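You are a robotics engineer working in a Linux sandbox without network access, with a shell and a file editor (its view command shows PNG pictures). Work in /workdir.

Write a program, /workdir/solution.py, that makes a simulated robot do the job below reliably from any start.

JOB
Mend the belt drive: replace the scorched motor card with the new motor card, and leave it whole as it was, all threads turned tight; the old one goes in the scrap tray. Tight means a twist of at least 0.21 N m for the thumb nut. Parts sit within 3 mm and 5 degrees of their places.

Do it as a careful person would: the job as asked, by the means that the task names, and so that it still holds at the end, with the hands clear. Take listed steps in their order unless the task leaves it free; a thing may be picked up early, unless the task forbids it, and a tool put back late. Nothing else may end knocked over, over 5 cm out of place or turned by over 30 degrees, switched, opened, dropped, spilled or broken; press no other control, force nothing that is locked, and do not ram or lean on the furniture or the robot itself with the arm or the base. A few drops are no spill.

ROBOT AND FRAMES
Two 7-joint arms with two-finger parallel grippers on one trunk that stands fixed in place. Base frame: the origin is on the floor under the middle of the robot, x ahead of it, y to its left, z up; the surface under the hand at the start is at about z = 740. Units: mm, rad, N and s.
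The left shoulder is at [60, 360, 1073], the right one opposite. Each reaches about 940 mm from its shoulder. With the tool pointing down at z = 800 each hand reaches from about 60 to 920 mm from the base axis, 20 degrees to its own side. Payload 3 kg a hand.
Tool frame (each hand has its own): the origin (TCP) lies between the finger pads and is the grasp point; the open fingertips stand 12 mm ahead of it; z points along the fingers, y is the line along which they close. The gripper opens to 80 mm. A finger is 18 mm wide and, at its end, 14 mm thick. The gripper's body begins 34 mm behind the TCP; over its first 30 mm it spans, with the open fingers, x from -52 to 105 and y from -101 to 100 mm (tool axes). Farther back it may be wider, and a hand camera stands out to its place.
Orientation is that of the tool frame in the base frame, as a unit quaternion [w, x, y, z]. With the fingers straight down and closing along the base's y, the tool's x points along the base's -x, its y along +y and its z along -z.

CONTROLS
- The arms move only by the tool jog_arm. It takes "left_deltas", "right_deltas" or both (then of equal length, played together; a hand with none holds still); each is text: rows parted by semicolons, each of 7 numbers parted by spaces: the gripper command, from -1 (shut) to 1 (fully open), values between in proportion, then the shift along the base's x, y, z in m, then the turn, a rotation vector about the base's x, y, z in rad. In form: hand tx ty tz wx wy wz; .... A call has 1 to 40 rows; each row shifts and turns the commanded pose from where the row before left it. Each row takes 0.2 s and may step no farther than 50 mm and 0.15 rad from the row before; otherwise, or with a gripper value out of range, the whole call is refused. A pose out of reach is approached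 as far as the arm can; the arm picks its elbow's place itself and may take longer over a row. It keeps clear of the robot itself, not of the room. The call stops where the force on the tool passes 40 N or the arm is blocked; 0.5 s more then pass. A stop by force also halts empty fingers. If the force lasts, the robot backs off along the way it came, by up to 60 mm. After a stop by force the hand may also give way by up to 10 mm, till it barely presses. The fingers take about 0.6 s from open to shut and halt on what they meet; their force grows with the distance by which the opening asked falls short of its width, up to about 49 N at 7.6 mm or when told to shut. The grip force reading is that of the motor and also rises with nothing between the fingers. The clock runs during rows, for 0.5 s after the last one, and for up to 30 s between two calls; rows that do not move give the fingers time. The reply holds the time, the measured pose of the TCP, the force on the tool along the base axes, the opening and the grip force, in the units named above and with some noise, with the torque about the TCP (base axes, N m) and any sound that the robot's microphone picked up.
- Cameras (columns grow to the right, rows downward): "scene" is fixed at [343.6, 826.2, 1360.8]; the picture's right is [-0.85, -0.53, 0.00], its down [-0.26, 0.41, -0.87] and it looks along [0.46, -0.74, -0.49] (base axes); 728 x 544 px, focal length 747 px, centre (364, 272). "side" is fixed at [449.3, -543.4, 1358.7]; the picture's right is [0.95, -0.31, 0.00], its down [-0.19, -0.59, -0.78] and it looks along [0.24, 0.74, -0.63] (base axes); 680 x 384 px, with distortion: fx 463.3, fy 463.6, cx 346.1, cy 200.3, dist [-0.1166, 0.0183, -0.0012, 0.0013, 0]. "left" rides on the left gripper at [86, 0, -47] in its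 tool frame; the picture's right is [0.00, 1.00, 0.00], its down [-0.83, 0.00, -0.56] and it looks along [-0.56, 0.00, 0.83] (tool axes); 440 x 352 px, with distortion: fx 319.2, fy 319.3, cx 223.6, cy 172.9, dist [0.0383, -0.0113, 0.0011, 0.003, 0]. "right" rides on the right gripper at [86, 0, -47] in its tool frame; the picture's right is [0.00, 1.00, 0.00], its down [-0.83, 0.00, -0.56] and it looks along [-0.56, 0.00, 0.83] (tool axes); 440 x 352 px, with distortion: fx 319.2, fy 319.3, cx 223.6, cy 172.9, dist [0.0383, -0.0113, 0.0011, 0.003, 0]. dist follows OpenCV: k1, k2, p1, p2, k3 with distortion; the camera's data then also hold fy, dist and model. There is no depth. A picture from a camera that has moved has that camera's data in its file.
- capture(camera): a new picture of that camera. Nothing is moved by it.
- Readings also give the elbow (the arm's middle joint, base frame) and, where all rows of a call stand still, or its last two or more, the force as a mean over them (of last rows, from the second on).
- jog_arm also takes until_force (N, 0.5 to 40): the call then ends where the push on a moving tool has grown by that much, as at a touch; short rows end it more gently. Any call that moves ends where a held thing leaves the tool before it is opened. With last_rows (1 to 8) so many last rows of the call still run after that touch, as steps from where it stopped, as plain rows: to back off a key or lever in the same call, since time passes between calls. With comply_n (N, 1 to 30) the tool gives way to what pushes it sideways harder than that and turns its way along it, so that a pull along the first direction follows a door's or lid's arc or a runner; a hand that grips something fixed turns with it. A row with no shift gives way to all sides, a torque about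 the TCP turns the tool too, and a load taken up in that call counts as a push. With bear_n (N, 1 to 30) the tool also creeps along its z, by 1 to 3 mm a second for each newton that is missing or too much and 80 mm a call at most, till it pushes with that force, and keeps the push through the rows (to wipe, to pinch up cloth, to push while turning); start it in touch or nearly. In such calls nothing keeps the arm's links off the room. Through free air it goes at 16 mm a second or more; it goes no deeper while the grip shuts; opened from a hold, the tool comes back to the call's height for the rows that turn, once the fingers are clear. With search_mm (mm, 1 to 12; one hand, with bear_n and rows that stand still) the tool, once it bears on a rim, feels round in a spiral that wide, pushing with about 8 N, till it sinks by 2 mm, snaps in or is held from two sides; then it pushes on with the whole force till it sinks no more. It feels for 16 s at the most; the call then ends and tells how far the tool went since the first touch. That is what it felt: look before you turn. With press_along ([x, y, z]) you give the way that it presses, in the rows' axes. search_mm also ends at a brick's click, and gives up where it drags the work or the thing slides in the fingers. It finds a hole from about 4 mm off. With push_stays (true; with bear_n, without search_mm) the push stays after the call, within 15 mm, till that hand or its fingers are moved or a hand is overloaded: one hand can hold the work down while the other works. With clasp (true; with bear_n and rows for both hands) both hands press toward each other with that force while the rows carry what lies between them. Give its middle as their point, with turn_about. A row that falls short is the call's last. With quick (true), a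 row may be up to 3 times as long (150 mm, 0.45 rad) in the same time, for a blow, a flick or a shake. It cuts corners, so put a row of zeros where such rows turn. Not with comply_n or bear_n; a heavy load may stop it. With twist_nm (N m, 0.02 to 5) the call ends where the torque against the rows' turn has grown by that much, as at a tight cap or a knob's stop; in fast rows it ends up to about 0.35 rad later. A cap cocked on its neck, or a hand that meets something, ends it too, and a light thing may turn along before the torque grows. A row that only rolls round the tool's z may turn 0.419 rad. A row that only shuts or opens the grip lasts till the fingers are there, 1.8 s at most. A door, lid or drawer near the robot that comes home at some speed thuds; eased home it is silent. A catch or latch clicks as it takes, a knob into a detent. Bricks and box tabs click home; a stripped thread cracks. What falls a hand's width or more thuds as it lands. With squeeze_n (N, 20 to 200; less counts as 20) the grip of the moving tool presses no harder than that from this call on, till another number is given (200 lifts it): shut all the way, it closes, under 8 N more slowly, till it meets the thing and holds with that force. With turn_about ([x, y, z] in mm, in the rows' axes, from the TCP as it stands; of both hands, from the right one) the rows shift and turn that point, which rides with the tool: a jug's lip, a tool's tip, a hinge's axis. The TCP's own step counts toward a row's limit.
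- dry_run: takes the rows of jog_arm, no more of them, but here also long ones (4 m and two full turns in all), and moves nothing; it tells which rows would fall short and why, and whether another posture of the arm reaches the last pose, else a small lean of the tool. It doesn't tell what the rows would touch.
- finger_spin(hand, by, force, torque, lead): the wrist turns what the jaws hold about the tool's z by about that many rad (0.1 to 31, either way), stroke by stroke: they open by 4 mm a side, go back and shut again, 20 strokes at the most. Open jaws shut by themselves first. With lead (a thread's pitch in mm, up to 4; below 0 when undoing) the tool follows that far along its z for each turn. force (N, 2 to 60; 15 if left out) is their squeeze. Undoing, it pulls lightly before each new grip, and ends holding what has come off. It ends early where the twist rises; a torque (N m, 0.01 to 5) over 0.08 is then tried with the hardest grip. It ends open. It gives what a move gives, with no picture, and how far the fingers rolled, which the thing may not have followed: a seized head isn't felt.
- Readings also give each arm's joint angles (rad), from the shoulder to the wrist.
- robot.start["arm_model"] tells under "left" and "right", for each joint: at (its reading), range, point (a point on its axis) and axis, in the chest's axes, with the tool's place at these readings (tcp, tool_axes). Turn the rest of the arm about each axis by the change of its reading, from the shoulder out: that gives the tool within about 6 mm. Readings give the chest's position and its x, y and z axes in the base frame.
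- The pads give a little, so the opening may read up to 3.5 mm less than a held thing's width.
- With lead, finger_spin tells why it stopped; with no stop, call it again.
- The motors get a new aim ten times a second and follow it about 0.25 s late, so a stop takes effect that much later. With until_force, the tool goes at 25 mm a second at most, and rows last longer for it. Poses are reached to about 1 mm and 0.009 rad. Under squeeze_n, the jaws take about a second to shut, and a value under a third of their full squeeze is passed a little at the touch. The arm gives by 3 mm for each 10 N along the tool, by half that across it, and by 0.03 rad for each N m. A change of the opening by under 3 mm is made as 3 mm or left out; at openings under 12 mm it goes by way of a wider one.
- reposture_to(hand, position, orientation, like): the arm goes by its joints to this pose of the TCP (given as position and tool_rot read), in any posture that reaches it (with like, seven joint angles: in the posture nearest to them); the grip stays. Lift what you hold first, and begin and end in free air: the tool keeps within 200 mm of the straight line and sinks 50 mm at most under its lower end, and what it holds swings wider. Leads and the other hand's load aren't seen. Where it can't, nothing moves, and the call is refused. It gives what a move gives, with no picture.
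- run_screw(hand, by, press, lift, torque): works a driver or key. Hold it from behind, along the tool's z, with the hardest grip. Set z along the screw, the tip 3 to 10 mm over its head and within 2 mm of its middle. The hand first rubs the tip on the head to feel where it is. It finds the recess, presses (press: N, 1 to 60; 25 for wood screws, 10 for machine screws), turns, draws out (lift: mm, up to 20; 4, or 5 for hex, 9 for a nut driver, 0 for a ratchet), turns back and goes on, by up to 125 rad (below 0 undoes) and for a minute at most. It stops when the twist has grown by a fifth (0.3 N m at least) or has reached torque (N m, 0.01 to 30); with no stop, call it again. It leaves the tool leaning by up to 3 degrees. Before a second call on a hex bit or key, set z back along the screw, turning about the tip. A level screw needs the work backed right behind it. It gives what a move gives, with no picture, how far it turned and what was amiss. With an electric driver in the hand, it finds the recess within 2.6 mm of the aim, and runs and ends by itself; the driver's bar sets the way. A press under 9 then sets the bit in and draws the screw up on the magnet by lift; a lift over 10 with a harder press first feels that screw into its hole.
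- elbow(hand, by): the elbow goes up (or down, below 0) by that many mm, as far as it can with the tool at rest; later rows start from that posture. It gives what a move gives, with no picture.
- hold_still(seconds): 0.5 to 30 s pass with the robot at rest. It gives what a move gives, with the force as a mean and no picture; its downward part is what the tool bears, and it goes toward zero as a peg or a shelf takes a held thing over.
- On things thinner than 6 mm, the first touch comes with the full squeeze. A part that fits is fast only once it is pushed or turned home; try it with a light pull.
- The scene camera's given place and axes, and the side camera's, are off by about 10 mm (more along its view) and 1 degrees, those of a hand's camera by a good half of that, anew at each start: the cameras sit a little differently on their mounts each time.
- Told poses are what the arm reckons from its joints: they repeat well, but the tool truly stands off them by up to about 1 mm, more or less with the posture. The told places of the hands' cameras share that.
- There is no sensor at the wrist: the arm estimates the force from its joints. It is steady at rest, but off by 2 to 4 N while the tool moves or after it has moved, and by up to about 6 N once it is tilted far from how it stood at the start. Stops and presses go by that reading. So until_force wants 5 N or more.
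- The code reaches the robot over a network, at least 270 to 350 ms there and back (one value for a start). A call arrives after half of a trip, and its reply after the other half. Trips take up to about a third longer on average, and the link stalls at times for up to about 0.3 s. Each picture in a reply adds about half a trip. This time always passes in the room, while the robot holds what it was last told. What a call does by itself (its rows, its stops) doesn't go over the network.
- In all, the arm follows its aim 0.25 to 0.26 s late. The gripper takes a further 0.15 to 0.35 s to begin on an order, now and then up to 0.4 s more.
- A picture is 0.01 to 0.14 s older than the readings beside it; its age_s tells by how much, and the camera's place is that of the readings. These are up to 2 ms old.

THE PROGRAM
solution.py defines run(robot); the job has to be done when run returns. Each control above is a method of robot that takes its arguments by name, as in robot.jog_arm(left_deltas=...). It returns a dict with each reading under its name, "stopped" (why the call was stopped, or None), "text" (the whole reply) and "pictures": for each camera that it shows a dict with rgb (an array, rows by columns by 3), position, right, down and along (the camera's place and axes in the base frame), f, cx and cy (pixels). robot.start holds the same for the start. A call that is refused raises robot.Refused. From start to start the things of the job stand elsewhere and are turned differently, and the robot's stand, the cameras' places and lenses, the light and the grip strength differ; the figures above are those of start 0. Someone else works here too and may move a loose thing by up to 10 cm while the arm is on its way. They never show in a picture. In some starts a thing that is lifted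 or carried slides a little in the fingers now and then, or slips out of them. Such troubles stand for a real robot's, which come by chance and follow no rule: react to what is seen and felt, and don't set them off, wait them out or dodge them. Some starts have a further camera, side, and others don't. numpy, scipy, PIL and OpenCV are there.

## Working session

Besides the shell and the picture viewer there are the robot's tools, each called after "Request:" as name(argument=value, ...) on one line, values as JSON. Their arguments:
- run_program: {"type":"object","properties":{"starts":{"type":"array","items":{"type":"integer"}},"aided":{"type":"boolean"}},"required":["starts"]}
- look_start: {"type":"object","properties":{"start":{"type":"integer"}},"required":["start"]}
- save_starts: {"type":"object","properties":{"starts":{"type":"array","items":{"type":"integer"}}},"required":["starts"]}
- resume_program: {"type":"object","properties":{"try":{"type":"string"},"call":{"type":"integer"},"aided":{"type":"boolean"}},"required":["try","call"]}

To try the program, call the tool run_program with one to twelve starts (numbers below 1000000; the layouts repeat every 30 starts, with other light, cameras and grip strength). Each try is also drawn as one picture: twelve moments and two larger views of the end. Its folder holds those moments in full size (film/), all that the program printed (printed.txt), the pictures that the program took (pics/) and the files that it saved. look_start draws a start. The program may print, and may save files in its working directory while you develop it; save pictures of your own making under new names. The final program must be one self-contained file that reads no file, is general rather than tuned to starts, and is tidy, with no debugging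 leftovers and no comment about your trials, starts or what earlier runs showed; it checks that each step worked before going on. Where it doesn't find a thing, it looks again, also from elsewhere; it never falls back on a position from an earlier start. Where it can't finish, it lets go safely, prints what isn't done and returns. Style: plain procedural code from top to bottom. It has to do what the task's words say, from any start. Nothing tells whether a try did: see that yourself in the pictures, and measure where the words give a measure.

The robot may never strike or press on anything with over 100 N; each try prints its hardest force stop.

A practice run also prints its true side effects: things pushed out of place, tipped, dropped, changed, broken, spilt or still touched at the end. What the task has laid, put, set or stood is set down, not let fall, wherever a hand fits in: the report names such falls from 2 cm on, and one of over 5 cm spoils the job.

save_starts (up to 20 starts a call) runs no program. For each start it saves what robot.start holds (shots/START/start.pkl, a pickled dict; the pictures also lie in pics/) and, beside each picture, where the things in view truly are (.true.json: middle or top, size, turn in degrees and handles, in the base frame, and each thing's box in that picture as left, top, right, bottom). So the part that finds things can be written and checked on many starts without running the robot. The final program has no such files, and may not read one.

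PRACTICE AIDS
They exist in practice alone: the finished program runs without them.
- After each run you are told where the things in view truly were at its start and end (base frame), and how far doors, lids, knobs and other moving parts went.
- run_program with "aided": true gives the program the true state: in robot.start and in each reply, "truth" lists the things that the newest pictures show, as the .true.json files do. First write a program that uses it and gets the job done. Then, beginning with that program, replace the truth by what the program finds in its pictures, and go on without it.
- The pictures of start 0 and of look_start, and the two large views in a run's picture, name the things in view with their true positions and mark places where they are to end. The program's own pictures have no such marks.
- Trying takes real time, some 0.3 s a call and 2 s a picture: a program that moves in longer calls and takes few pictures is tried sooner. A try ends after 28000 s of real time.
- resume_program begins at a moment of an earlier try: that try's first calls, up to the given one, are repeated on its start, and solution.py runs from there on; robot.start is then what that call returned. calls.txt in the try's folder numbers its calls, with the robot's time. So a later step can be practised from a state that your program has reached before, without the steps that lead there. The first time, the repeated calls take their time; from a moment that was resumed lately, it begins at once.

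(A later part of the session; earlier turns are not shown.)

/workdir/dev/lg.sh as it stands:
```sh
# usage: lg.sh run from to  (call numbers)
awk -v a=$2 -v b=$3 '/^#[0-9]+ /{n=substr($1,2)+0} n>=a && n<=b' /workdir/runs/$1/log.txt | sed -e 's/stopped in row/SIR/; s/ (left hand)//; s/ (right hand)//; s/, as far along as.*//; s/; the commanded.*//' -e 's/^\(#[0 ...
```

```bash
cd /workdir; for s in 40 44 45 46 53; do echo "== $s"; grep -n -E '!!!!|STEP' runs/021_start$s/log.txt | awk '/!!!!/{if(prev) print prev; prev=""; print; next}{prev=$0}' | cut -c1-110 | uniq | head -12; done
```

```text
== 40
556:==== STEP 18 refit_nut thumb nut t=852 call=360
611:!!!! Setback: the fingers lost the nut.
636:!!!! Setback: the fingers lost the nut.
661:!!!! Setback: the fingers lost the nut.
677:!!!! Setback: the fingers lost the nut.
693:!!!! Setback: the fingers lost the nut.
709:!!!! Setback: the fingers lost the nut.
727:!!!! Setback: the fingers lost the nut.
769:!!!! Setback: the drive is not to be seen.
770:==== STEP 19 withdraw  t=1304 call=518
773:!!!! Not done: refit the thumb nut; refit the thumb nut; put the card holder back; put the drive back.
== 44
1:==== STEP 0 survey  t=0 call=0
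33:!!!! Setback: the left camera could not be calibrated.
65:!!!! Setback: the left camera could not be calibrated.
148:==== STEP 4 park thumb nut t=247 call=112
179:!!!! Setback: the thumb nut slipped out of the fingers.
205:!!!! Setback: the thumb nut slipped out of the fingers.
783:==== STEP 19 refit_nut thumb nut t=1296 call=524
852:!!!! Setback: the fingers lost the nut.
875:!!!! Setback: the fingers lost the nut.
895:!!!! Setback: the fingers lost the nut.
912:!!!! Setback: the fingers lost the nut.
929:!!!! Setback: the fingers lost the nut.
== 45
265:==== STEP 11 scrap_old_card  t=517 call=189
298:!!!! Setback: the scorched card is not in the tray.
315:!!!! Setback: the fingers did not get round the scorched card.
634:==== STEP 18 refit_nut thumb nut t=1053 call=412
653:!!!! Setback: the thumb nut is no longer between the fingers.
673:!!!! Setback: the thumb nut is no longer between the fingers.
787:!!!! Setback: the fingers lost the nut.
799:!!!! Setback: the fingers lost the nut.
812:!!!! Setback: the fingers lost the nut.
824:!!!! Setback: the fingers lost the nut.
836:!!!! Setback: the fingers lost the nut.
848:!!!! Setback: the fingers lost the nut.
== 46
560:==== STEP 18 refit_nut thumb nut t=861 call=360
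642:!!!! Setback: the fingers lost the nut.
654:!!!! Setback: the fingers lost the nut.
666:!!!! Setback: the fingers lost the nut.
678:!!!! Setback: the fingers lost the nut.
691:!!!! Setback: the fingers lost the nut.
703:!!!! Setback: the fingers lost the nut.
716:!!!! Setback: the fingers lost the nut.
728:!!!! Setback: the fingers lost the nut.
729:==== STEP 19 withdraw  t=1141 call=478
734:!!!! Not done: refit the thumb nut; refit the thumb nut; put the card holder back; put the drive back.
== 53
568:==== STEP 18 refit_nut thumb nut t=909 call=367
630:!!!! Setback: the fingers lost the nut.
652:!!!! Setback: the fingers lost the nut.
666:!!!! Setback: the fingers lost the nut.
680:!!!! Setback: the fingers lost the nut.
701:!!!! Setback: the fingers lost the nut.
722:!!!! Setback: the fingers lost the nut.
764:!!!! Setback: the drive is not to be seen.
804:!!!! Setback: the drive is not to be seen.
805:==== STEP 19 withdraw  t=1350 call=532
808:!!!! Not done: refit the thumb nut; refit the thumb nut; put the card holder back; put the drive back.
```

```bash
cd /workdir; sed -n 556,612p runs/021_start40/log.txt | sed -e 's/stopped in row/SIR/' -e 's/^\(#[0-9]*\) [0-9]*\/[0-9]*/\1/' | cut -c1-210
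```

```text
==== STEP 18 refit_nut thumb nut t=852 call=360
#361 l go<travel<find_part [732.2, 84.4, 934.2] y-22 l10 e -0.1 -0.4 -1.2|-0.2 0.2 0.1 F 1 -1 -1 Tz 0.13 w 79.8 0.1 j9 50 21 7 
#362 PIC 81 left find_part<make_ready<refit_nut
   recognise thumb nut True (767.8 72.2 740.0|-175.2 0.0 0.0) edge 0.89 like 0.70 share 1.00
     TRUE thumb nut [581.0, -179.0, 748.0] 44.0 0 [740.0, 757.0]
     TRUE thumb nut [768.0, 72.0, 748.0] -107.0 0 [740.0, 757.0]
#363 l go<travel<inspect [625.4, -38.6, 975.6] y-90 l0 e 0.7 0.7 0.6|-0.1 -0.1 -0.1 F 1 0 -1 Tz -0.05 w 79.8 0.1 j5 36 38 -41 
#364 PIC 82 left inspect<fetch<refit_nut
   recognise drive True (624.0 37.7 740.0|-90.2 0.0 0.0) edge 0.91 like 0.86 share 0.26
     TRUE drive chassis [624.0, 38.0, 810.0] -91.0 0 [740.0, 881.0]
#365 l go<travel<reach_for [767.6, 71.7, 844.9] y-175 l0 e -0.2 -0.5 -0.1|-0.2 -0.0 0.2 F 1 0 0 Tz -0.04 w 79.8 0.0 j-3 64 42 -136 
#366 PIC 83 left reach_for<pick<fetch
   recognise thumb nut True (768.3 72.6 740.0|-173.3 0.0 0.0) edge 0.79 like 0.65 share 1.00
     TRUE thumb nut [581.0, -179.0, 748.0] 44.0 0 [740.0, 757.0]
     TRUE thumb nut [768.0, 72.0, 748.0] -107.0 0 [740.0, 757.0]
#367 l go<descend<reach_for [767.9, 72.7, 815.7] y-173 l0 e -0.4 0.1 0.7|0.4 -0.1 -0.2 F 2 0 -1 Tz 0.07 w 42.0 0.0 j-2 66 40 -135 
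#368 l go<settle<descend [769.0, 73.1, 776.1] y-173 l0 e 0.7 0.5 -0.9|-0.2 0.2 0.3 F 1 -0 -0 Tz 0.01 w 42.0 0.1 j-0 71 39 -135 
#369 l go<settle<descend [767.6, 72.1, 777.3] y-173 l0 e -0.7 -0.5 0.3|0.2 -0.1 -0.1 F 2 1 -1 Tz 0.22 w 42.0 0.1 j-0 70 38 -135 
#370 l go<settle<descend [768.1, 72.9, 776.9] y-173 l0 e -0.2 0.3 -0.1|-0.2 0.2 -0.2 F 1 0 -0 Tz 0.15 w 42.0 0.0 j-1 70 38 -135 
#371 l feel<sink<descend [768.7, 72.3, 755.0] y-173 l0 e 0.6 -0.6 0.0|0.0 -0.0 -0.0 F 0 -1 0 Tz 0.12 w 42.0 0.1 j1 73 37 -136 
#372 PIC 84 left descend<reach_for<pick
   close-up thumb nut 0.11 0.81
#373 l set_jaws<grasp<pick [769.1, 73.1, 755.1] y-173 l0 e 0.4 0.8 0.1|0.0 0.0 0.0 F 1 -1 -0 Tz 0.06 w 26.9 42.3 j1 73 37 -136 
   took thumb nut (768.3 72.6 740.0|-173.3 0.0 0.0) [-0.87  0.    0.11  0.    0.24  0.  ]
#374 l feel<lift<pick [768.6, 73.3, 764.8] y-173 l0 e -0.5 0.2 -0.3|0.0 -0.0 0.0 F 2 -0 -2 Tz -0.01 w 26.9 42.0 j0 72 38 -135 
#375 l go<lift<pick [768.8, 73.2, 930.4] y-173 l0 e 0.2 -0.1 0.4|0.0 -0.0 0.0 F 0 -1 -2 Tz 0.12 w 26.9 41.5 j-3 58 44 -136 
#376 PIC 85 left measure_grasp<pick<fetch
   grasp thumb nut [ 0.85 -0.18 -2.75  0.    0.17  0.  ] ['0.45', '0.50', '0.26', '0.14'] (769.6 73.4 918.1|-173.5 -0.1 0.2)
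     TRUE thumb nut [581.0, -179.0, 748.0] 44.0 0 [740.0, 757.0]
     TRUE thumb nut [767.0, 73.0, 924.0] -107.0 0 [915.0, 932.0]
#377 l go<travel<lower [623.5, -40.5, 930.0] y-90 l0 e -0.4 -0.3 0.0|0.4 0.2 -0.2 F 1 -0 -1 Tz 0.05 w 26.9 41.8 j6 40 37 -40 
#378 PIC 86 left measure_grasp<lower<refit_nut
   grasp thumb nut [-4.03 -0.15  1.36 -0.03 -0.87 -0.  ] ['0.45', '0.65', '0.65', '0.32'] (623.3 -44.7 913.6|-90.4 -0.6 -0.2)
     TRUE thumb nut [581.0, -179.0, 748.0] 44.0 0 [740.0, 757.0]
     TRUE thumb nut [624.0, -42.0, 923.0] -24.0 0 [915.0, 932.0]
#379 l go<settle<lower [624.7, -35.4, 900.8] y-90 l1 e 0.8 -0.1 -0.6|-0.3 -0.4 0.1 F 1 0 -0 Tz 0.14 w 26.9 41.8 j6 41 35 -39 
#380 l go<settle<lower [623.6, -35.3, 902.2] y-90 l1 e -0.3 0.0 0.8|-0.1 0.1 0.1 F 1 -0 -1 Tz 0.16 w 26.9 41.9 j6 41 35 -39 
#381 l feel<sink<lower [623.0, -37.1, 891.1] y-90 l1 e -0.6 -1.8 0.7|-0.1 -0.1 -0.1 F 2 -2 -1 Tz 0.22 w 26.9 42.2 j7 42 35 -39 ['SIR 9 (left hand): FORCE, as far along as th']
#382 l stroke<refit_nut [621.4, -39.1, 890.8] y-246 l0 e -1.6 -2.0 -0.3|-0.5 -0.1 -0.1 F 1 -9 -4 Tz 0.05 w 26.6 42.0 j-8 54 57 -184 
#383 l wind_back<tighten_nut<refit_nut [626.2, -34.6, 891.0] y43 l0 e 2.5 4.7 0.0|0.0 -0.4 0.6 F -0 0 -1 Tz 0.16 w 41.6 0.0 j27 37 10 82 
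#384 l stroke<tighten_nut<refit_nut [623.0, -37.2, 890.9] y-256 l0 e -3.2 -2.6 -0.1|0.0 0.2 -1.0 F -3 -0 -1 Tz 0.04 w 26.9 20.2 j-9 54 58 -194 
#385 l wind_back<tighten_nut<refit_nut [626.3, -37.7, 889.4] y43 l0 e 2.6 1.6 -0.8|-0.3 0.0 0.5 F 1 1 -1 Tz 0.09 w 42.0 0.0 j28 37 9 82 
#386 l stroke<tighten_nut<refit_nut [624.5, -37.9, 888.8] y-255 l0 e -1.8 -0.2 -0.6|0.2 0.3 -0.2 F -5 0 -1 Tz 0.03 w 26.9 20.5 j-8 55 57 -194 
#387 l wind_back<tighten_nut<refit_nut [625.5, -39.6, 890.5] y44 l1 e 1.8 -0.3 1.2|-0.5 0.0 0.7 F 1 0 -0 Tz 0.12 w 41.6 0.1 j28 37 9 83 
#388 l stroke<tighten_nut<refit_nut [624.5, -39.6, 889.9] y-255 l0 e -1.0 0.0 -0.6|0.3 0.3 -0.7 F -2 -0 1 Tz 0.02 w 26.9 19.9 j-8 55 57 -194 
#389 l wind_back<tighten_nut<refit_nut [624.7, -38.6, 889.2] y44 l0 e 1.0 0.7 0.7|-0.4 0.1 0.9 F 1 0 -1 Tz 0.27 w 41.6 0.0 j27 37 9 83 
#390 l stroke<tighten_nut<refit_nut [623.6, -39.8, 889.0] y-255 l0 e -1.1 -1.2 -0.2|0.4 0.2 -0.8 F -2 -2 -1 Tz 0.03 w 26.9 20.5 j-8 55 57 -194 
#391 l wind_back<tighten_nut<refit_nut [624.7, -38.8, 887.9] y43 l0 e 1.0 0.5 0.2|-0.2 0.2 0.6 F 1 0 -1 Tz 0.13 w 41.6 0.1 j28 37 9 82 
#392 l stroke<tighten_nut<refit_nut [622.5, -39.3, 886.9] y-255 l0 e -2.2 -0.5 -1.0|0.2 -0.0 -0.5 F -4 -1 -1 Tz -0.08 w 26.9 19.9 j-8 55 58 -194 
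#393 l wind_back<tighten_nut<refit_nut [626.2, -37.8, 887.0] y43 l0 e 2.5 1.5 0.1|-0.1 0.1 0.4 F 0 -0 -1 Tz 0.1 w 42.0 0.0 j27 37 9 82 
#394 l stroke<tighten_nut<refit_nut [624.5, -38.7, 886.6] y-256 l0 e -1.7 -0.9 -0.4|0.1 0.3 -0.7 F -2 -1 -1 Tz 0.08 w 26.9 20.2 j-8 55 57 -195 
#395 l wind_back<tighten_nut<refit_nut [626.1, -38.9, 887.3] y43 l0 e 2.4 0.4 1.3|-0.2 0.2 0.6 F 1 0 -1 Tz 0.12 w 42.0 0.1 j28 37 8 82 
#396 l stroke<tighten_nut<refit_nut [622.4, -40.5, 887.2] y-255 l0 e -3.7 -1.6 -0.1|0.2 0.1 -0.2 F -4 -4 -1 Tz 0.18 w 26.9 18.6 j-8 56 58 -193 
#397 l wind_back<tighten_nut<refit_nut [626.8, -37.5, 884.8] y43 l0 e 3.1 1.8 -0.4|-0.4 -0.0 0.4 F 1 0 -2 Tz 0.01 w 41.6 0.0 j27 37 9 82 
#398 l stroke<tighten_nut<refit_nut [622.1, -56.1, 890.9] y-73 l2 e -4.7 -18.6 6.1|0.7 -2.9 -177.3 F -0 -4 -0 Tz -0.13 w 0.7 0.0 j11 42 31 -23 ['SIR 7 (left hand): the held thing left the tool; the commanded po
!!!! Setback: the fingers lost the nut.
#399 l set_jaws<recover [626.8, -50.6, 892.7] y-73 l1 e 4.7 5.5 1.8|0.3 -0.1 0.0 F 7 -1 -2 Tz -0.01 w 10.5 0.1 j11 42 31 -23 
```

```bash
cd /workdir; for s in 40 43 44 45 46 53; do echo "== $s"; grep -B4 -m1 'fingers lost the nut' runs/021_start$s/log.txt | sed -e 's/stopped in row/SIR/' -e 's/^\(#[0-9]*\) [0-9]*\/[0-9]*/\1/' -e 's/<[a-z_]*<[a-z_]* \[/ [/' | cut -c1-200; done; grep -n -A22 'def wind_back' dev/src_bak3/*.py | cut -d- -f3- | head -60
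```

```text
== 40
#395 l wind_back [626.1, -38.9, 887.3] y43 l0 e 2.4 0.4 1.3|-0.2 0.2 0.6 F 1 0 -1 Tz 0.12 w 42.0 0.1 j28 37 8 82 
#396 l stroke [622.4, -40.5, 887.2] y-255 l0 e -3.7 -1.6 -0.1|0.2 0.1 -0.2 F -4 -4 -1 Tz 0.18 w 26.9 18.6 j-8 56 58 -193 
#397 l wind_back [626.8, -37.5, 884.8] y43 l0 e 3.1 1.8 -0.4|-0.4 -0.0 0.4 F 1 0 -2 Tz 0.01 w 41.6 0.0 j27 37 9 82 
#398 l stroke [622.1, -56.1, 890.9] y-73 l2 e -4.7 -18.6 6.1|0.7 -2.9 -177.3 F -0 -4 -0 Tz -0.13 w 0.7 0.0 j11 42 31 -23 ['SIR 7 (left hand): the held thing left the tool; the commanded pose is now th
!!!! Setback: the fingers lost the nut.
== 43
#623 l stroke [623.0, -35.3, 883.1] y-98 l0 e 0.9 0.3 0.1|0.0 0.0 0.4 F 3 -1 -0 Tz 0.11 w 27.0 35.5 j-3 49 48 -40 
#624 l set_jaws [621.4, -35.7, 883.2] y-98 l0 e -1.6 -0.4 0.1|-0.0 -0.0 -0.2 F 2 -1 -1 Tz 0.16 w 41.8 0.0 j-3 49 48 -40 
#625 l wind_back [621.3, -37.3, 885.2] y46 l0 e 0.7 0.1 0.2|0.1 -0.2 0.4 F 1 -1 -1 Tz 0.06 w 41.8 0.1 j15 39 24 93 
#626 l stroke [617.6, -52.8, 889.8] y-252 l1 e -3.7 -15.5 4.6|-1.6 0.1 -0.8 F 6 -11 -6 Tz 0.1 w 0.0 27.6 j-12 63 67 -186 ['SIR 14 (left hand): the held thing left the tool; the commanded pose is now t
!!!! Setback: the fingers lost the nut.
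== 44
#567 l wind_back [669.3, 89.3, 886.4] y49 l1 e -0.2 -2.7 0.4|0.3 0.5 0.3 F 0 0 -1 Tz -0.07 w 41.8 0.1 j7 35 20 82 
#568 l stroke [670.8, 92.4, 885.5] y111 l1 e 1.5 3.1 -0.9|0.3 -0.2 -0.2 F 1 8 -2 Tz -0.11 w 27.0 18.3 j-27 58 65 -194 
#569 l wind_back [668.2, 88.7, 886.2] y50 l0 e -1.3 -3.3 1.0|-0.1 0.3 0.2 F -0 -0 0 Tz -0.11 w 42.0 0.1 j7 34 19 82 
#570 l stroke [668.5, 88.3, 886.3] y-249 l1 e 0.3 -0.4 0.1|-0.1 0.1 -0.2 F 2 0 -1 Tz -0.14 w 1.7 0.0 j-27 58 65 -194 ['SIR 14 (left hand): the held thing left the tool; the commanded pose is now the m
!!!! Setback: the fingers lost the nut.
== 45
#503 l feel [619.1, -10.0, 895.6] y-94 l0 e 0.0 0.0 4.1|-0.0 0.0 -0.0 F -1 -1 2 Tz -0.05 w 26.8 36.2 j4 38 34 -45 ['SIR 9 (left hand): FORCE, as far along as th']
#504 l stroke<refit_nut [619.3, -9.5, 896.0] y-243 l0 e 0.2 0.5 0.4|-0.1 0.1 0.4 F -0 -0 1 Tz -0.01 w 26.8 35.8 j-12 50 57 -183 
#505 l wind_back [616.8, -14.4, 891.0] y44 l0 e -0.7 -0.3 0.0|-0.2 -0.2 -0.5 F -0 -0 0 Tz -0.13 w 41.6 0.0 j27 33 8 81 
#506 l stroke [616.2, -10.3, 893.3] y-254 l0 e -0.6 4.1 2.3|0.5 0.4 -0.0 F -10 13 11 Tz -0.02 w 16.9 22.3 j-13 52 59 -193 
!!!! Setback: the fingers lost the nut.
== 46
#410 l feel [619.5, -28.5, 895.6] y-93 l0 e 0.1 0.1 4.4|0.0 -0.0 -0.0 F 0 -2 2 Tz -0.01 w 26.7 47.0 j18 36 20 -49 ['SIR 7 (left hand): FORCE, as far along as th']
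#411 l stroke<refit_nut [619.3, -28.4, 895.7] y-238 l0 e -0.2 0.1 0.1|0.1 0.1 0.4 F -1 -2 -0 Tz -0.06 w 26.7 47.4 j-2 45 45 -182 
#412 l wind_back [617.9, -34.1, 891.2] y48 l0 e -0.1 -0.5 0.2|-0.2 -0.1 -0.4 F -0 -0 -0 Tz 0.14 w 41.5 0.1 j39 35 -5 81 
#413 l stroke [617.3, -34.7, 891.7] y-250 l0 e -0.6 -0.6 0.5|-0.1 0.0 -0.5 F -4 -2 4 Tz -0.09 w 5.3 20.0 j-3 46 47 -193 
!!!! Setback: the fingers lost the nut.
== 53
#406 l wind_back [621.5, -27.9, 887.6] y40 l0 e 3.2 4.5 1.6|-0.5 -0.0 1.0 F 1 2 1 Tz -0.11 w 41.9 0.1 j18 37 20 83 
#407 l stroke [619.7, -33.3, 886.6] y-259 l1 e -1.8 -5.4 -1.0|-0.0 0.2 -1.0 F 3 -11 -3 Tz -0.31 w 26.8 17.9 j-13 60 65 -194 
#408 l wind_back [620.3, -29.0, 886.3] y40 l0 e 2.0 3.4 1.1|0.0 0.0 1.1 F 6 -2 -2 Tz -0.25 w 42.5 2.6 j18 37 20 84 
#409 l stroke [625.9, -23.8, 890.3] y-258 l0 e 5.6 5.2 4.0|0.2 -0.1 -0.2 F 16 5 11 Tz -0.17 w 0.0 27.9 j-14 59 64 -194 
!!!! Setback: the fingers lost the nut.
dev/src_bak3/g_job.py:113:def wind_back(hand, nut, to_angle):
    """Opens the fingers round the nut and rolls the wrist to that angle."""
    here = pose_of(hand)
    steps = [(nut['opening'], here)] + roll_steps(here, nut['opening'], to_angle - wrist_angle(hand))
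    if send(hand, steps):
        raise Setback('the fingers caught on the nut')


def stroke(hand, nut, angle, squeeze, **options):
    """Shuts the fingers on the nut and turns it, following the thread."""
    here = pose_of(hand)
    steps = [(0, here)] + roll_steps(here, 0, angle, THREAD_PITCH * angle / 360, options.pop('most', 23))
    stopped = send(hand, steps, squeeze_n=squeeze, **options)
    if abs(reading(hand, 'width') - nut['width']) > 3:
        raise Setback('the fingers lost the nut')
    return stopped


def undo_nut(hand, nut, grip):
    """Turns the nut until a light pull takes it off its stud."""
    T = reach_for(hand, nut, grip)
    for count in range(1, 14):
        wind_back(hand, nut, WRIST_MIDDLE - STROKE / 2)
```

```bash
cd /workdir; sed -n 783,872p runs/021_start44/log.txt | sed -e 's/stopped in row/SIR/' -e 's/^\(#[0-9]*\) [0-9]*\/[0-9]*/\1/' -e 's/<[a-z_]*<[a-z_]* \[/ [/' | cut -c1-170 | tail -68
```

```text
#536 l feel [811.5, 479.9, 765.8] y-178 l0 e -0.2 -0.2 0.5|-0.0 -0.0 0.0 F 0 1 -1 Tz -0.19 w 26.8 37.2 j-35 74 45 -168 
#537 l go [811.7, 480.5, 929.0] y-178 l0 e 0.2 0.6 -1.0|-0.3 0.2 0.0 F 2 1 -0 Tz -0.14 w 26.8 36.7 j-38 60 51 -169 
#538 PIC 133 left measure_grasp<pick<fetch
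   grasp thumb nut [ 0.   0.   0.3  0.  -0.   0. ] ['0.78', '0.78', '0.19', '0.19'] (811.6 480.4 913.7|-177.6 -0.2 0.2)
     TRUE thumb nut [811.0, 480.0, 922.0] -130.0 0 [914.0, 931.0]
     TRUE thumb nut [670.0, -61.0, 878.0] -73.0 0 [870.0, 887.0]
#539 l go [669.1, 91.7, 931.1] y-90 l0 e -0.4 -0.3 1.1|0.4 0.1 -0.6 F -1 2 0 Tz -0.26 w 26.8 36.5 j-15 39 46 -47 
#540 PIC 134 left measure_grasp<lower<refit_nut
   grasp thumb nut [-2.7  -0.17  1.76 -0.02 -0.96 -0.  ] ['0.89', '0.89', '0.20', '0.17'] (668.9 88.9 914.3|-90.2 -0.6 -0.1)
     TRUE thumb nut [669.0, 91.0, 924.0] -42.0 0 [915.0, 933.0]
     TRUE thumb nut [670.0, -61.0, 878.0] -73.0 0 [870.0, 887.0]
#541 l go [669.7, 93.7, 901.5] y-89 l1 e 0.0 -1.0 -0.3|-0.3 -0.2 0.4 F -2 0 0 Tz -0.07 w 26.8 36.8 j-14 41 45 -45 
#542 l go [669.9, 94.8, 902.2] y-90 l1 e 0.2 0.1 0.4|0.0 0.1 -0.1 F 0 -0 -0 Tz -0.07 w 26.8 36.7 j-14 41 45 -45 
#543 l feel [669.8, 95.1, 896.6] y-90 l1 e -0.1 0.3 5.8|-0.0 -0.0 0.1 F -0 1 1 Tz -0.06 w 26.8 36.7 j-14 42 45 -45 ['SIR 7 (left hand): FORCE, as far along as th']
#544 l feel [669.8, 95.1, 896.6] y-90 l1 e 0.0 0.0 5.8|0.0 0.0 0.0 F -0 1 1 Tz -0.07 w 26.8 36.8 j-14 42 45 -45 ['SIR 6 (left hand): FORCE, as far along as th']
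#545 l go [669.8, 95.0, 901.7] y-90 l1 e 0.1 0.3 -0.1|0.0 0.1 -0.0 F 0 -2 -1 Tz -0.11 w 26.8 36.8 j-14 41 45 -45 
#546 PIC 135 left measure_grasp<lower<refit_nut
   grasp thumb nut [-2.7  -0.17  1.76 -0.02 -0.96 -0.  ] ['0.81', '0.81', '0.83', '0.17'] (669.6 92.3 884.9|-89.6 0.0 -0.1)
     TRUE thumb nut [670.0, 95.0, 895.0] -42.0 1 [886.0, 903.0]
     TRUE thumb nut [670.0, -61.0, 878.0] -73.0 0 [870.0, 887.0]
#547 l go [669.8, 94.9, 901.6] y-90 l1 e 0.1 0.2 -0.2|0.0 0.1 -0.0 F -0 -2 -1 Tz -0.11 w 26.8 36.6 j-14 41 45 -45 
#548 l feel [669.9, 95.0, 896.4] y-90 l1 e 0.1 0.1 5.6|0.0 0.0 0.0 F -0 -0 2 Tz -0.07 w 26.8 36.8 j-14 42 44 -45 ['SIR 7 (left hand): FORCE, as far along as th']
#549 l feel [669.9, 95.0, 896.4] y-90 l1 e 0.0 0.0 5.6|0.0 0.0 -0.0 F -0 0 2 Tz -0.08 w 26.8 36.7 j-14 42 44 -45 ['SIR 6 (left hand): FORCE, as far along as th']
#550 l go [669.5, 94.9, 902.0] y-90 l1 e -0.2 0.2 0.2|0.5 -0.2 -0.0 F -1 1 -2 Tz -0.15 w 26.8 36.5 j-14 41 44 -45 
#551 PIC 136 left measure_grasp<lower<refit_nut
   grasp thumb nut [-2.7  -0.17  1.76 -0.02 -0.96 -0.  ] ['0.86', '0.83', '0.86', '0.17'] (669.4 92.4 885.2|-89.6 0.5 0.2)
     TRUE thumb nut [669.0, 95.0, 895.0] -42.0 1 [886.0, 904.0]
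     TRUE thumb nut [670.0, -61.0, 878.0] -73.0 0 [870.0, 887.0]
#552 l go [669.4, 93.2, 901.3] y-90 l1 e -0.3 -0.3 -0.5|-0.2 -0.1 -0.0 F -1 0 -0 Tz -0.02 w 26.8 36.7 j-14 41 45 -45 
#553 l feel [669.4, 93.0, 895.3] y-90 l1 e 0.0 -0.2 4.5|-0.2 -0.0 -0.0 F -1 -2 0 Tz -0.2 w 26.8 36.8 j-14 42 44 -45 ['SIR 8 (left hand): FORCE, as far along as th']
#554 l stroke<refit_nut [669.5, 93.0, 895.4] y-238 l1 e 0.1 0.0 0.1|0.1 -0.1 0.4 F -3 -2 1 Tz -0.18 w 26.8 36.8 j-27 56 64 -184 
#555 l wind_back [669.5, 92.5, 890.7] y50 l0 e -0.0 0.5 -0.3|-0.1 0.3 -0.1 F -0 -0 0 Tz -0.21 w 41.6 0.0 j6 34 21 83 
#556 l stroke [668.6, 92.8, 890.3] y-248 l0 e -0.9 0.3 -0.4|0.5 0.0 -0.2 F -2 -0 0 Tz 0.03 w 27.6 18.0 j-27 58 65 -194 
#557 l wind_back [670.8, 90.8, 890.4] y50 l0 e 1.3 -1.2 0.2|-0.2 0.3 0.3 F -2 0 -1 Tz -0.09 w 41.6 0.0 j6 35 21 83 
#558 l stroke [668.9, 92.6, 889.7] y-248 l0 e -1.9 1.8 -0.7|0.3 -0.0 -0.2 F -8 4 -1 Tz -0.14 w 27.6 16.6 j-27 57 65 -194 
#559 l wind_back [671.1, 90.9, 890.6] y50 l0 e 1.6 -1.1 1.3|-0.3 0.4 0.2 F -0 0 -1 Tz -0.14 w 42.4 0.1 j6 35 20 82 
#560 l stroke [669.5, 93.4, 889.1] y-248 l1 e -1.6 2.5 -1.5|0.5 0.2 -0.3 F -9 8 -1 Tz -0.16 w 27.0 18.7 j-27 58 65 -194 
#561 l wind_back [671.3, 89.8, 889.6] y50 l0 e 1.8 -2.2 1.1|-0.2 0.3 0.1 F 0 0 0 Tz -0.24 w 42.0 0.1 j7 35 19 82 
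#562 l stroke [670.9, 92.3, 888.8] y-248 l0 e -0.4 2.5 -0.8|0.4 0.0 0.1 F -7 8 -0 Tz -0.1 w 27.0 18.6 j-27 58 65 -194 
#563 l wind_back [669.3, 89.0, 888.5] y50 l1 e -0.2 -3.0 0.8|-0.4 0.4 0.2 F -1 -1 -0 Tz -0.15 w 42.0 0.1 j6 35 20 83 
#564 l stroke [669.9, 91.3, 887.7] y-248 l0 e 0.6 2.3 -0.8|0.5 -0.0 -0.4 F -2 5 1 Tz -0.13 w 27.0 18.9 j-27 59 66 -194 
#565 l wind_back [669.7, 90.5, 888.2] y50 l0 e 0.2 -1.5 1.3|0.2 0.4 0.3 F 0 -1 1 Tz -0.16 w 42.0 0.0 j5 35 21 83 
#566 l stroke [669.5, 92.8, 887.6] y111 l1 e -0.2 2.3 -0.6|0.3 -0.7 -0.5 F -3 5 1 Tz -0.18 w 26.8 18.0 j-27 58 65 -194 
#567 l wind_back [669.3, 89.3, 886.4] y49 l1 e -0.2 -2.7 0.4|0.3 0.5 0.3 F 0 0 -1 Tz -0.07 w 41.8 0.1 j7 35 20 82 
#568 l stroke [670.8, 92.4, 885.5] y111 l1 e 1.5 3.1 -0.9|0.3 -0.2 -0.2 F 1 8 -2 Tz -0.11 w 27.0 18.3 j-27 58 65 -194 
#569 l wind_back [668.2, 88.7, 886.2] y50 l0 e -1.3 -3.3 1.0|-0.1 0.3 0.2 F -0 -0 0 Tz -0.11 w 42.0 0.1 j7 34 19 82 
#570 l stroke [668.5, 88.3, 886.3] y-249 l1 e 0.3 -0.4 0.1|-0.1 0.1 -0.2 F 2 0 -1 Tz -0.14 w 1.7 0.0 j-27 58 65 -194 ['SIR 14 (left hand): the held thing left the tool; t
!!!! Setback: the fingers lost the nut.
#571 l set_jaws<recover [668.1, 88.3, 886.2] y-249 l1 e -0.4 0.0 -0.1|0.0 0.0 0.0 F 0 -0 -1 Tz -0.18 w 12.0 0.0 j-27 58 65 -194 
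#572 l feel<recover [668.3, 88.2, 930.1] y-249 l1 e 0.2 -0.1 0.1|-0.0 0.0 -0.0 F -0 -2 -0 Tz -0.22 w 12.0 0.0 j-28 55 68 -196 
#573 l go [670.3, 92.0, 975.1] y-90 l0 e 0.8 -0.0 0.1|0.0 0.0 0.1 F 0 -1 -2 Tz -0.16 w 79.4 0.1 j-16 35 48 -48 
#574 PIC 137 left inspect<reach_for<refit_nut
   recognise drive False (670.1 15.0 740.0|-89.6 0.0 0.0) edge 0.19 like 0.43 share 1.00
     TRUE drive chassis [689.0, 19.0, 810.0] -104.0 0 [740.0, 881.0]
#575 l go [614.1, 46.1, 1066.7] y-30 l10 e -0.9 -0.1 0.0|0.2 0.0 -0.2 F -1 -0 0 Tz -0.14 w 79.4 0.1 j-3 28 41 10 
#576 PIC 138 left find<inspect<reach_for
   seek drive True (689.0 17.6 740.0|-103.6 0.0 0.0)
#577 l go [707.7, 92.6, 974.6] y-104 l0 e 0.6 0.1 -0.4|0.2 0.1 -0.2 F -0 1 2 Tz -0.1 w 79.4 0.0 j-13 42 47 -64 
#578 PIC 139 left inspect<reach_for<refit_nut
   recognise drive True (689.5 17.5 740.0|-103.6 0.0 0.0) edge 0.84 like 0.63 share 1.00
     TRUE drive chassis [689.0, 19.0, 810.0] -104.0 0 [740.0, 881.0]
#579 l go [705.9, 93.3, 945.7] y-104 l1 e -0.9 0.2 0.7|-0.6 0.1 -0.0 F -0 -2 0 Tz -0.07 w 41.4 0.0 j-14 44 47 -63 
#580 l go [706.6, 92.9, 906.2] y-104 l0 e -0.2 -0.2 -0.8|0.2 0.1 -0.0 F 3 -2 0 Tz 0.04 w 41.4 0.0 j-12 47 45 -62 
#581 l feel [707.4, 93.2, 885.7] y-104 l0 e 0.8 0.3 0.7|-0.1 -0.1 0.0 F 1 -2 1 Tz 0.0 w 41.4 0.1 j-11 48 43 -61 
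#582 l wind_back [707.6, 91.0, 891.3] y62 l0 e -0.0 -1.3 0.3|0.0 0.2 0.6 F -1 -0 -0 Tz -0.24 w 41.4 0.2 j10 39 16 92 
#583 l stroke [708.6, 93.3, 891.6] y-236 l0 e 1.0 2.3 0.3|0.1 -0.4 -0.1 F 1 6 2 Tz 0.14 w 27.0 18.3 j-22 59 61 -186 
#584 l wind_back [706.6, 90.7, 889.1] y54 l0 e -1.0 -1.6 -1.1|-0.2 0.3 -0.0 F -0 -0 0 Tz -0.07 w 41.8 0.1 j8 40 18 85 
#585 l stroke [709.4, 95.7, 889.9] y-244 l1 e 2.8 5.0 0.8|0.8 -0.0 0.2 F 3 6 2 Tz 0.07 w 27.4 18.5 j-22 60 62 -194 
```

```bash
cd /workdir; grep -n "thumb nut" dev/src_bak3/b_parts.py | cut -c1-200; for s in 43 44 47; do echo "== $s"; grep -B5 -A0 'nut slipped' runs/021_start$s/log.txt | sed -e 's/stopped in row/SIR/' -e 's/^\(#[0-9]*\) [0-9]*\/[0-9]*/\1/' -e 's/ j-\?[0-9]* -\?[0-9]* -\?[0-9]* / j/' | cut -c1-200; done
```

```text
47:nuts = [part('thumb nut', NUT, [YELLOW], period=15, grip=fingers_down(z=14), opening=42, width=26.7,
== 43
#89 l stroke<undo_nut<park [623.1, -35.3, 889.9] y73 l0 e 1.9 0.7 1.2|0.2 -0.3 0.8 F 4 0 0 Tz 0.14 w 26.6 34.6 j104 
#90 l wind_back<undo_nut<park [621.0, -37.0, 889.9] y-226 l0 e -2.0 -1.4 -0.9|-0.2 0.2 -1.3 F 1 0 -1 Tz 0.02 w 41.8 0.1 j-171 
#91 l stroke<undo_nut<park [622.8, -36.0, 890.4] y73 l0 e 1.8 1.0 0.5|-0.2 -0.1 1.1 F 2 -1 2 Tz 0.14 w 26.6 35.3 j104 
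#92 l feel<undo_nut<park [621.0, -36.9, 901.6] y73 l0 e -1.8 -0.9 -0.8|0.1 0.2 -0.4 F 1 -1 -3 Tz -0.03 w 26.6 34.6 j103 
#93 l go<travel<lower [658.1, -8.8, 930.4] y7 l0 e -105.9 -80.8 0.4|-0.3 -0.5 -173.1 F -0 -1 -1 Tz 0.13 w 0.0 26.2 j39 ['SIR 11 (left hand): the held thing left the tool; the commanded pose is now the
!!!! Setback: the thumb nut slipped out of the fingers.
--
#132 PIC 28 left measure_grasp<lower<put
   grasp thumb nut [0.27 0.   0.5  0.   0.27 0.  ] ['0.83', '0.86', '0.07', '0.19'] (764.0 71.3 915.0|-179.9 0.2 -0.1)
     TRUE thumb nut [583.0, -180.0, 748.0] 43.0 0 [740.0, 757.0]
     TRUE thumb nut [764.0, 72.0, 923.0] -104.0 0 [915.0, 932.0]
#133 l go<settle<lower [763.7, 71.9, 780.3] y-180 l0 e -0.0 -0.1 -0.2|0.1 -0.0 -0.3 F 2 -2 0 Tz 0.14 w 0.0 26.8 j-146 ['SIR 8 (left hand): the held thing left the tool; the commanded pose is now the m
!!!! Setback: the thumb nut slipped out of the fingers.
== 44
#136 PIC 45 left measure_grasp<lower<put
   grasp thumb nut [-3.74 -0.18  0.71 -0.   -0.67 -0.  ] ['0.81', '0.81', '0.20', '0.20'] (807.8 479.7 914.9|-179.9 -0.4 0.1)
     TRUE thumb nut [810.0, 480.0, 925.0] -133.0 0 [916.0, 933.0]
     TRUE thumb nut [670.0, -58.0, 878.0] -90.0 0 [870.0, 887.0]
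#137 l go<settle<lower [815.1, 479.9, 803.1] y-180 l0 e -0.6 0.1 22.3|0.1 0.3 -0.2 F -0 1 -1 Tz -0.13 w 0.0 28.9 j-179 ['heard: thud', 'SIR 6 (left hand): the held thing left the tool; the commanded p
!!!! Setback: the thumb nut slipped out of the fingers.
--
   close-up thumb nut 0.48 1.00
#152 l set_jaws<grasp<pick [812.8, 478.7, 754.7] y-179 l0 e 0.0 0.2 0.0|0.0 0.0 0.0 F -2 0 -1 Tz -0.04 w 27.0 36.7 j-178 
   took thumb nut (813.0 478.4 740.0|-178.7 0.0 0.0) [ 0.24  0.   -0.3   0.    0.11  0.  ]
#153 l feel<lift<pick [813.1, 478.9, 764.1] y-179 l0 e 0.3 0.2 -0.6|0.0 -0.0 0.0 F -1 0 -1 Tz -0.14 w 27.0 37.2 j-178 
#154 l go<lift<pick [812.8, 478.9, 815.9] y-179 l0 e -0.3 0.0 -114.1|0.1 -0.2 -0.0 F -0 -2 -2 Tz 0.02 w 0.0 27.6 j-178 ['SIR 4 (left hand): the held thing left the tool; the commanded pose is now the 
!!!! Setback: the thumb nut slipped out of the fingers.
== 47
#90 l stroke<undo_nut<park [670.4, -57.3, 889.8] y77 l0 e 1.9 1.9 1.3|0.4 0.2 0.9 F 5 0 2 Tz -0.03 w 26.8 40.5 j105 
#91 l wind_back<undo_nut<park [669.5, -57.5, 890.2] y-222 l0 e -1.6 -1.3 -0.6|0.0 -0.3 -0.8 F -1 1 2 Tz -0.04 w 41.8 0.0 j-173 
#92 l stroke<undo_nut<park [670.2, -57.3, 890.2] y76 l0 e 0.7 0.2 0.0|-0.0 0.1 0.6 F 0 2 2 Tz 0.01 w 26.8 41.2 j104 
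#93 l feel<undo_nut<park [669.5, -58.1, 901.9] y76 l0 e -0.7 -0.8 -0.3|0.0 -0.0 -0.2 F -1 0 0 Tz 0.05 w 26.8 40.9 j104 
#94 l go<travel<lower [675.0, -36.1, 929.9] y59 l0 e -77.0 -300.1 -0.1|0.1 -0.3 -121.2 F 0 -0 0 Tz -0.09 w 0.0 32.3 j86 ['SIR 4 (left hand): the held thing left the tool; the commanded pose is now the
!!!! Setback: the thumb nut slipped out of the fingers.
```

```bash
cd /workdir; cat > dev/ctx.sh <<'E'
# usage: ctx.sh run pattern before [after] [nth]
awk -v pat="$2" -v b=$3 -v a=${4:-0} -v nth=${5:-1} '{L[NR]=$0} $0~pat{c++; if(c==nth) hit=NR} END{for(i=hit-b;i<=hit+a;i++) if(i>0 && i<=NR) print L[i]}' /workdir/runs/$1/log.txt | sed -e 's/stopped in row/SIR/; s/ (left hand)//; s/ (right hand)//; s/, as far along as.*//; s/; the commanded.*//' -e 's/^\(#[0-9]*\) [0-9]*\/[0-9]*/\1/' -e 's/ j-\?[0-9]* -\?[0-9]* -\?[0-9]* / j/' | cut -c1-${6:-180}
E
sh dev/ctx.sh 021_start36 'did not come down flat' 24 12; echo; sh dev/ctx.sh 021_start54 'did not come down flat' 18 0
```

```text
#223 l go<travel<inspect [656.8, 502.4, 928.0] y-45 l25 e -0.7 0.3 -0.2|-0.0 0.0 -0.1 F 3 -1 -2 Tz -0.14 w 19.0 0.1 j-51 
#224 l go<travel<inspect [613.8, 16.8, 928.0] y-180 l22 e 0.8 -0.6 -0.2|0.1 0.1 0.1 F -0 1 0 Tz -0.11 w 79.4 0.1 j-123 
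#225 PIC 55 left inspect<reach_for<pick
   recognise drive True (630.7 59.3 740.0|-90.2 0.0 0.0) edge 0.67 like 0.63 share 0.95
     TRUE drive chassis [631.0, 59.0, 810.0] -91.0 0 [740.0, 881.0]
#226 l go<descend<reach_for [610.8, 18.2, 888.2] y-180 l22 e -0.3 0.6 1.2|0.0 0.1 0.2 F -1 0 -1 Tz 0.07 w 19.0 0.0 j-120 
#227 l go<settle<descend [611.2, 17.6, 847.7] y-180 l22 e 0.1 0.0 -1.3|0.1 0.2 0.2 F 1 0 -0 Tz 0.09 w 19.0 0.0 j-116 
#228 l feel<sink<descend [610.9, 17.2, 827.1] y-180 l22 e -0.3 -0.4 0.1|0.0 0.0 -0.1 F 1 1 0 Tz -0.02 w 19.0 0.2 j-115 
#229 l set_jaws<grasp<pick [611.1, 17.4, 827.3] y-180 l22 e 0.2 0.2 0.2|0.1 -0.5 -0.3 F 1 2 -0 Tz -0.13 w 12.9 38.9 j-114 
   took card comb (630.1 17.5 804.0|-90.2 0.0 0.0) [-0.14  0.    0.27  0.   -0.26  0.  ]
#230 l feel<lift<pick [611.2, 17.2, 842.3] y-180 l22 e 0.1 -0.2 0.0|0.0 0.0 -0.0 F -0 0 -1 Tz -0.35 w 12.9 39.0 j-116 
#231 l go<lift<pick [611.3, 17.3, 927.7] y-180 l22 e 0.1 0.1 -0.4|-0.0 0.0 0.0 F 0 2 -1 Tz -0.06 w 12.9 39.0 j-123 
#232 PIC 56 left measure_grasp<pick<park
   grasp card comb [-0.63  0.14  1.02  0.17  0.16 -0.76] ['0.94', '0.85', '0.82', '0.82'] (630.3 17.3 903.7|-89.7 0.1 0.4)
     TRUE card comb [630.0, 17.0, 914.0] -90.0 0 [905.0, 924.0]
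#233 l go<travel<lower [841.5, 107.9, 930.1] y-181 l22 e 0.3 -0.2 1.1|-0.1 0.3 0.2 F 1 1 -1 Tz -0.11 w 12.9 39.9 j-151 
#234 PIC 57 left measure_grasp<lower<put
   grasp card comb [ 0.78  0.02 -0.12 -0.06 -2.05 -0.61] ['0.90', '0.88', '0.88', '0.88'] (860.2 107.8 906.7|-90.0 -0.3 -2.5)
     TRUE card comb [860.0, 108.0, 916.0] -91.0 1 [906.0, 926.0]
#235 l go<settle<lower [839.8, 108.3, 786.7] y-180 l24 e -0.5 0.3 -0.9|-0.1 -0.1 0.1 F 1 1 -0 Tz 0.03 w 12.9 39.2 j-146 
#236 l feel<sink<lower [843.0, 106.3, 768.5] y-180 l25 e 3.2 -2.0 7.9|-0.2 -0.5 0.1 F 1 1 -0 Tz -0.08 w 12.9 39.1 j-145 ['the left forearm leant on something, up to 21 N']
#237 l feel<sink<lower [845.1, 103.0, 767.6] y-180 l25 e 2.1 -3.3 7.0|-0.4 -0.6 -0.1 F -0 1 -1 Tz -0.2 w 12.9 39.2 j-145 ['the left forearm leant on something, up to 40 N', 'hardes
#238 l set_jaws<let_go<put [846.2, 103.6, 767.7] y-180 l25 e 1.1 0.6 0.1|-0.0 0.0 0.1 F -0 1 -0 Tz -0.16 w 19.0 0.0 j-145 ['the left forearm leant on something, up to 7 N', 'hardes
#239 l go<let_go<put [845.6, 104.9, 807.5] y-180 l25 e -0.6 1.3 -0.2|0.0 -0.0 -0.1 F 2 2 -1 Tz -0.25 w 19.0 0.1 j-146 ['the left forearm leant on something, up to 8 N', 'hardest pr
!!!! Setback: the card comb did not come down flat on the bench.
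#240 l feel<recover [845.6, 104.2, 926.8] y-180 l25 e 0.0 -0.7 -0.8|-0.0 -0.0 -0.0 F 0 1 -1 Tz -0.2 w 19.0 0.0 j-148 ['hardest press of base, trunk or arm so far: 35 N']
#241 l go<travel<look_round [845.5, 104.3, 930.0] y-180 l25 e -0.1 0.1 0.0|-0.0 -0.0 -0.0 F -1 1 -1 Tz -0.21 w 19.0 0.0 j-148 ['hardest press of base, trunk or arm so far: 35 N']
#242 l go<travel<look_round [776.5, 132.2, 967.3] y-17 l0 e 0.2 0.2 0.2|-0.1 -0.1 0.3 F 1 -1 -0 Tz 0.07 w 80.2 0.1 j-5 ['hardest press of base, trunk or arm so far: 35 N']
#243 PIC 58 left look_round<find_part<make_ready
#244 l go<travel<look_round [793.8, 71.6, 973.4] y51 l12 e -0.8 -0.3 -0.0|-0.2 -0.0 -0.0 F 1 1 -0 Tz -0.09 w 80.2 0.1 j60 ['hardest press of base, trunk or arm so far: 35 N']
#245 PIC 59 left look_round<find_part<make_ready
#246 l go<travel<look_round [827.0, 170.5, 973.2] y-87 l11 e 1.0 -0.0 -0.2|-0.1 0.1 0.0 F 1 -1 -1 Tz 0.08 w 80.2 0.1 j-70 ['hardest press of base, trunk or arm so far: 35 N']
#247 PIC 60 left look_round<find_part<make_ready
   locate card comb 3 6 0.96 (867.4 103.5 740.0|90.4 0.0 0.0)
     TRUE card comb [867.0, 103.0, 749.0] -90.0 0 [740.0, 759.0]
#248 l go<travel<reach_for [848.3, 103.4, 853.2] y-180 l22 e -0.1 0.1 0.2|-0.1 0.1 -0.3 F 1 -0 1 Tz -0.02 w 80.2 0.1 j-149 ['hardest press of base, trunk or arm so far: 35 N']
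#249 PIC 61 left reach_for<pick<park

#180 l go<settle<descend [614.8, -1.6, 849.0] y-180 l22 e -0.1 0.4 0.0|-0.2 -0.0 -0.1 F 0 1 1 Tz -0.15 w 18.4 0.0 j-105 
#181 l feel<sink<descend [614.6, -2.3, 827.2] y-180 l22 e -0.2 -0.7 0.2|-0.0 -0.0 0.0 F 2 2 4 Tz -0.13 w 18.4 0.0 j-103 
#182 l set_jaws<grasp<pick [614.6, -2.3, 827.1] y-180 l22 e 0.0 0.0 -0.1|0.0 0.0 0.5 F 2 2 3 Tz -0.13 w 13.0 43.7 j-103 
   took card comb (633.9 -2.1 804.0|-90.2 0.0 0.0) [ 0.22  0.    0.2   0.   -0.01  0.  ]
#183 l feel<lift<pick [614.8, -1.8, 842.5] y-180 l22 e 0.2 0.5 0.4|-0.0 -0.0 0.0 F 2 2 1 Tz -0.2 w 13.0 44.1 j-104 
#184 l go<lift<pick [614.9, -1.8, 927.8] y-180 l22 e 0.1 0.0 -0.4|0.0 -0.0 -0.0 F 1 -1 -0 Tz -0.06 w 13.0 44.0 j-113 
#185 PIC 33 left measure_grasp<pick<park
   grasp card comb [-0.4   0.21 -0.07  0.17 -1.25 -0.19] ['0.98', '0.98', '0.98', '0.98'] (633.0 -1.9 904.3|-89.6 -0.1 -1.2)
     TRUE card comb [634.0, -2.0, 914.0] -90.0 0 [905.0, 924.0]
#186 l go<travel<lower [829.1, 84.1, 928.2] y-180 l23 e -0.3 -0.1 0.2|0.0 -0.1 -0.1 F 0 1 1 Tz -0.22 w 13.0 44.3 j-140 
#187 PIC 34 left measure_grasp<lower<put
   grasp card comb [-0.84  0.11  0.66  0.16 -0.12 -0.1 ] ['0.98', '0.98', '0.98', '0.98'] (848.1 83.9 904.7|-90.2 0.1 1.2)
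     TRUE card comb [848.0, 84.0, 915.0] -91.0 1 [905.0, 926.0]
#188 l go<settle<lower [829.2, 84.0, 788.8] y-180 l22 e -0.3 -0.1 -0.1|0.2 -0.2 0.1 F 0 -0 2 Tz -0.01 w 13.0 43.8 j-136 
#189 l feel<sink<lower [833.3, 80.1, 774.7] y-180 l23 e 4.1 -3.9 12.8|-0.5 -0.5 -0.1 F 1 1 1 Tz -0.11 w 13.0 44.3 j-137 ['the left forearm leant on something, up to 36 N', 'hardest
#190 l feel<sink<lower [835.3, 78.5, 774.0] y-180 l23 e 2.0 -1.6 12.1|-0.1 -0.1 -0.0 F 3 2 0 Tz -0.15 w 13.0 43.8 j-137 ['the left forearm leant on something, up to 48 N', 'hardest
#191 l set_jaws<let_go<put [835.2, 78.6, 774.2] y-180 l23 e -0.1 0.1 0.2|-0.1 0.0 -0.0 F 3 1 0 Tz -0.14 w 19.1 0.1 j-137 ['the left forearm leant on something, up to 7 N', 'hardest
#192 l go<let_go<put [835.1, 79.4, 813.3] y-180 l23 e -0.1 0.8 -0.9|0.1 -0.1 0.0 F 2 1 -0 Tz -0.2 w 19.1 0.1 j-137 ['the left forearm leant on something, up to 6 N', 'hardest press
!!!! Setback: the card comb did not come down flat on the bench.
```

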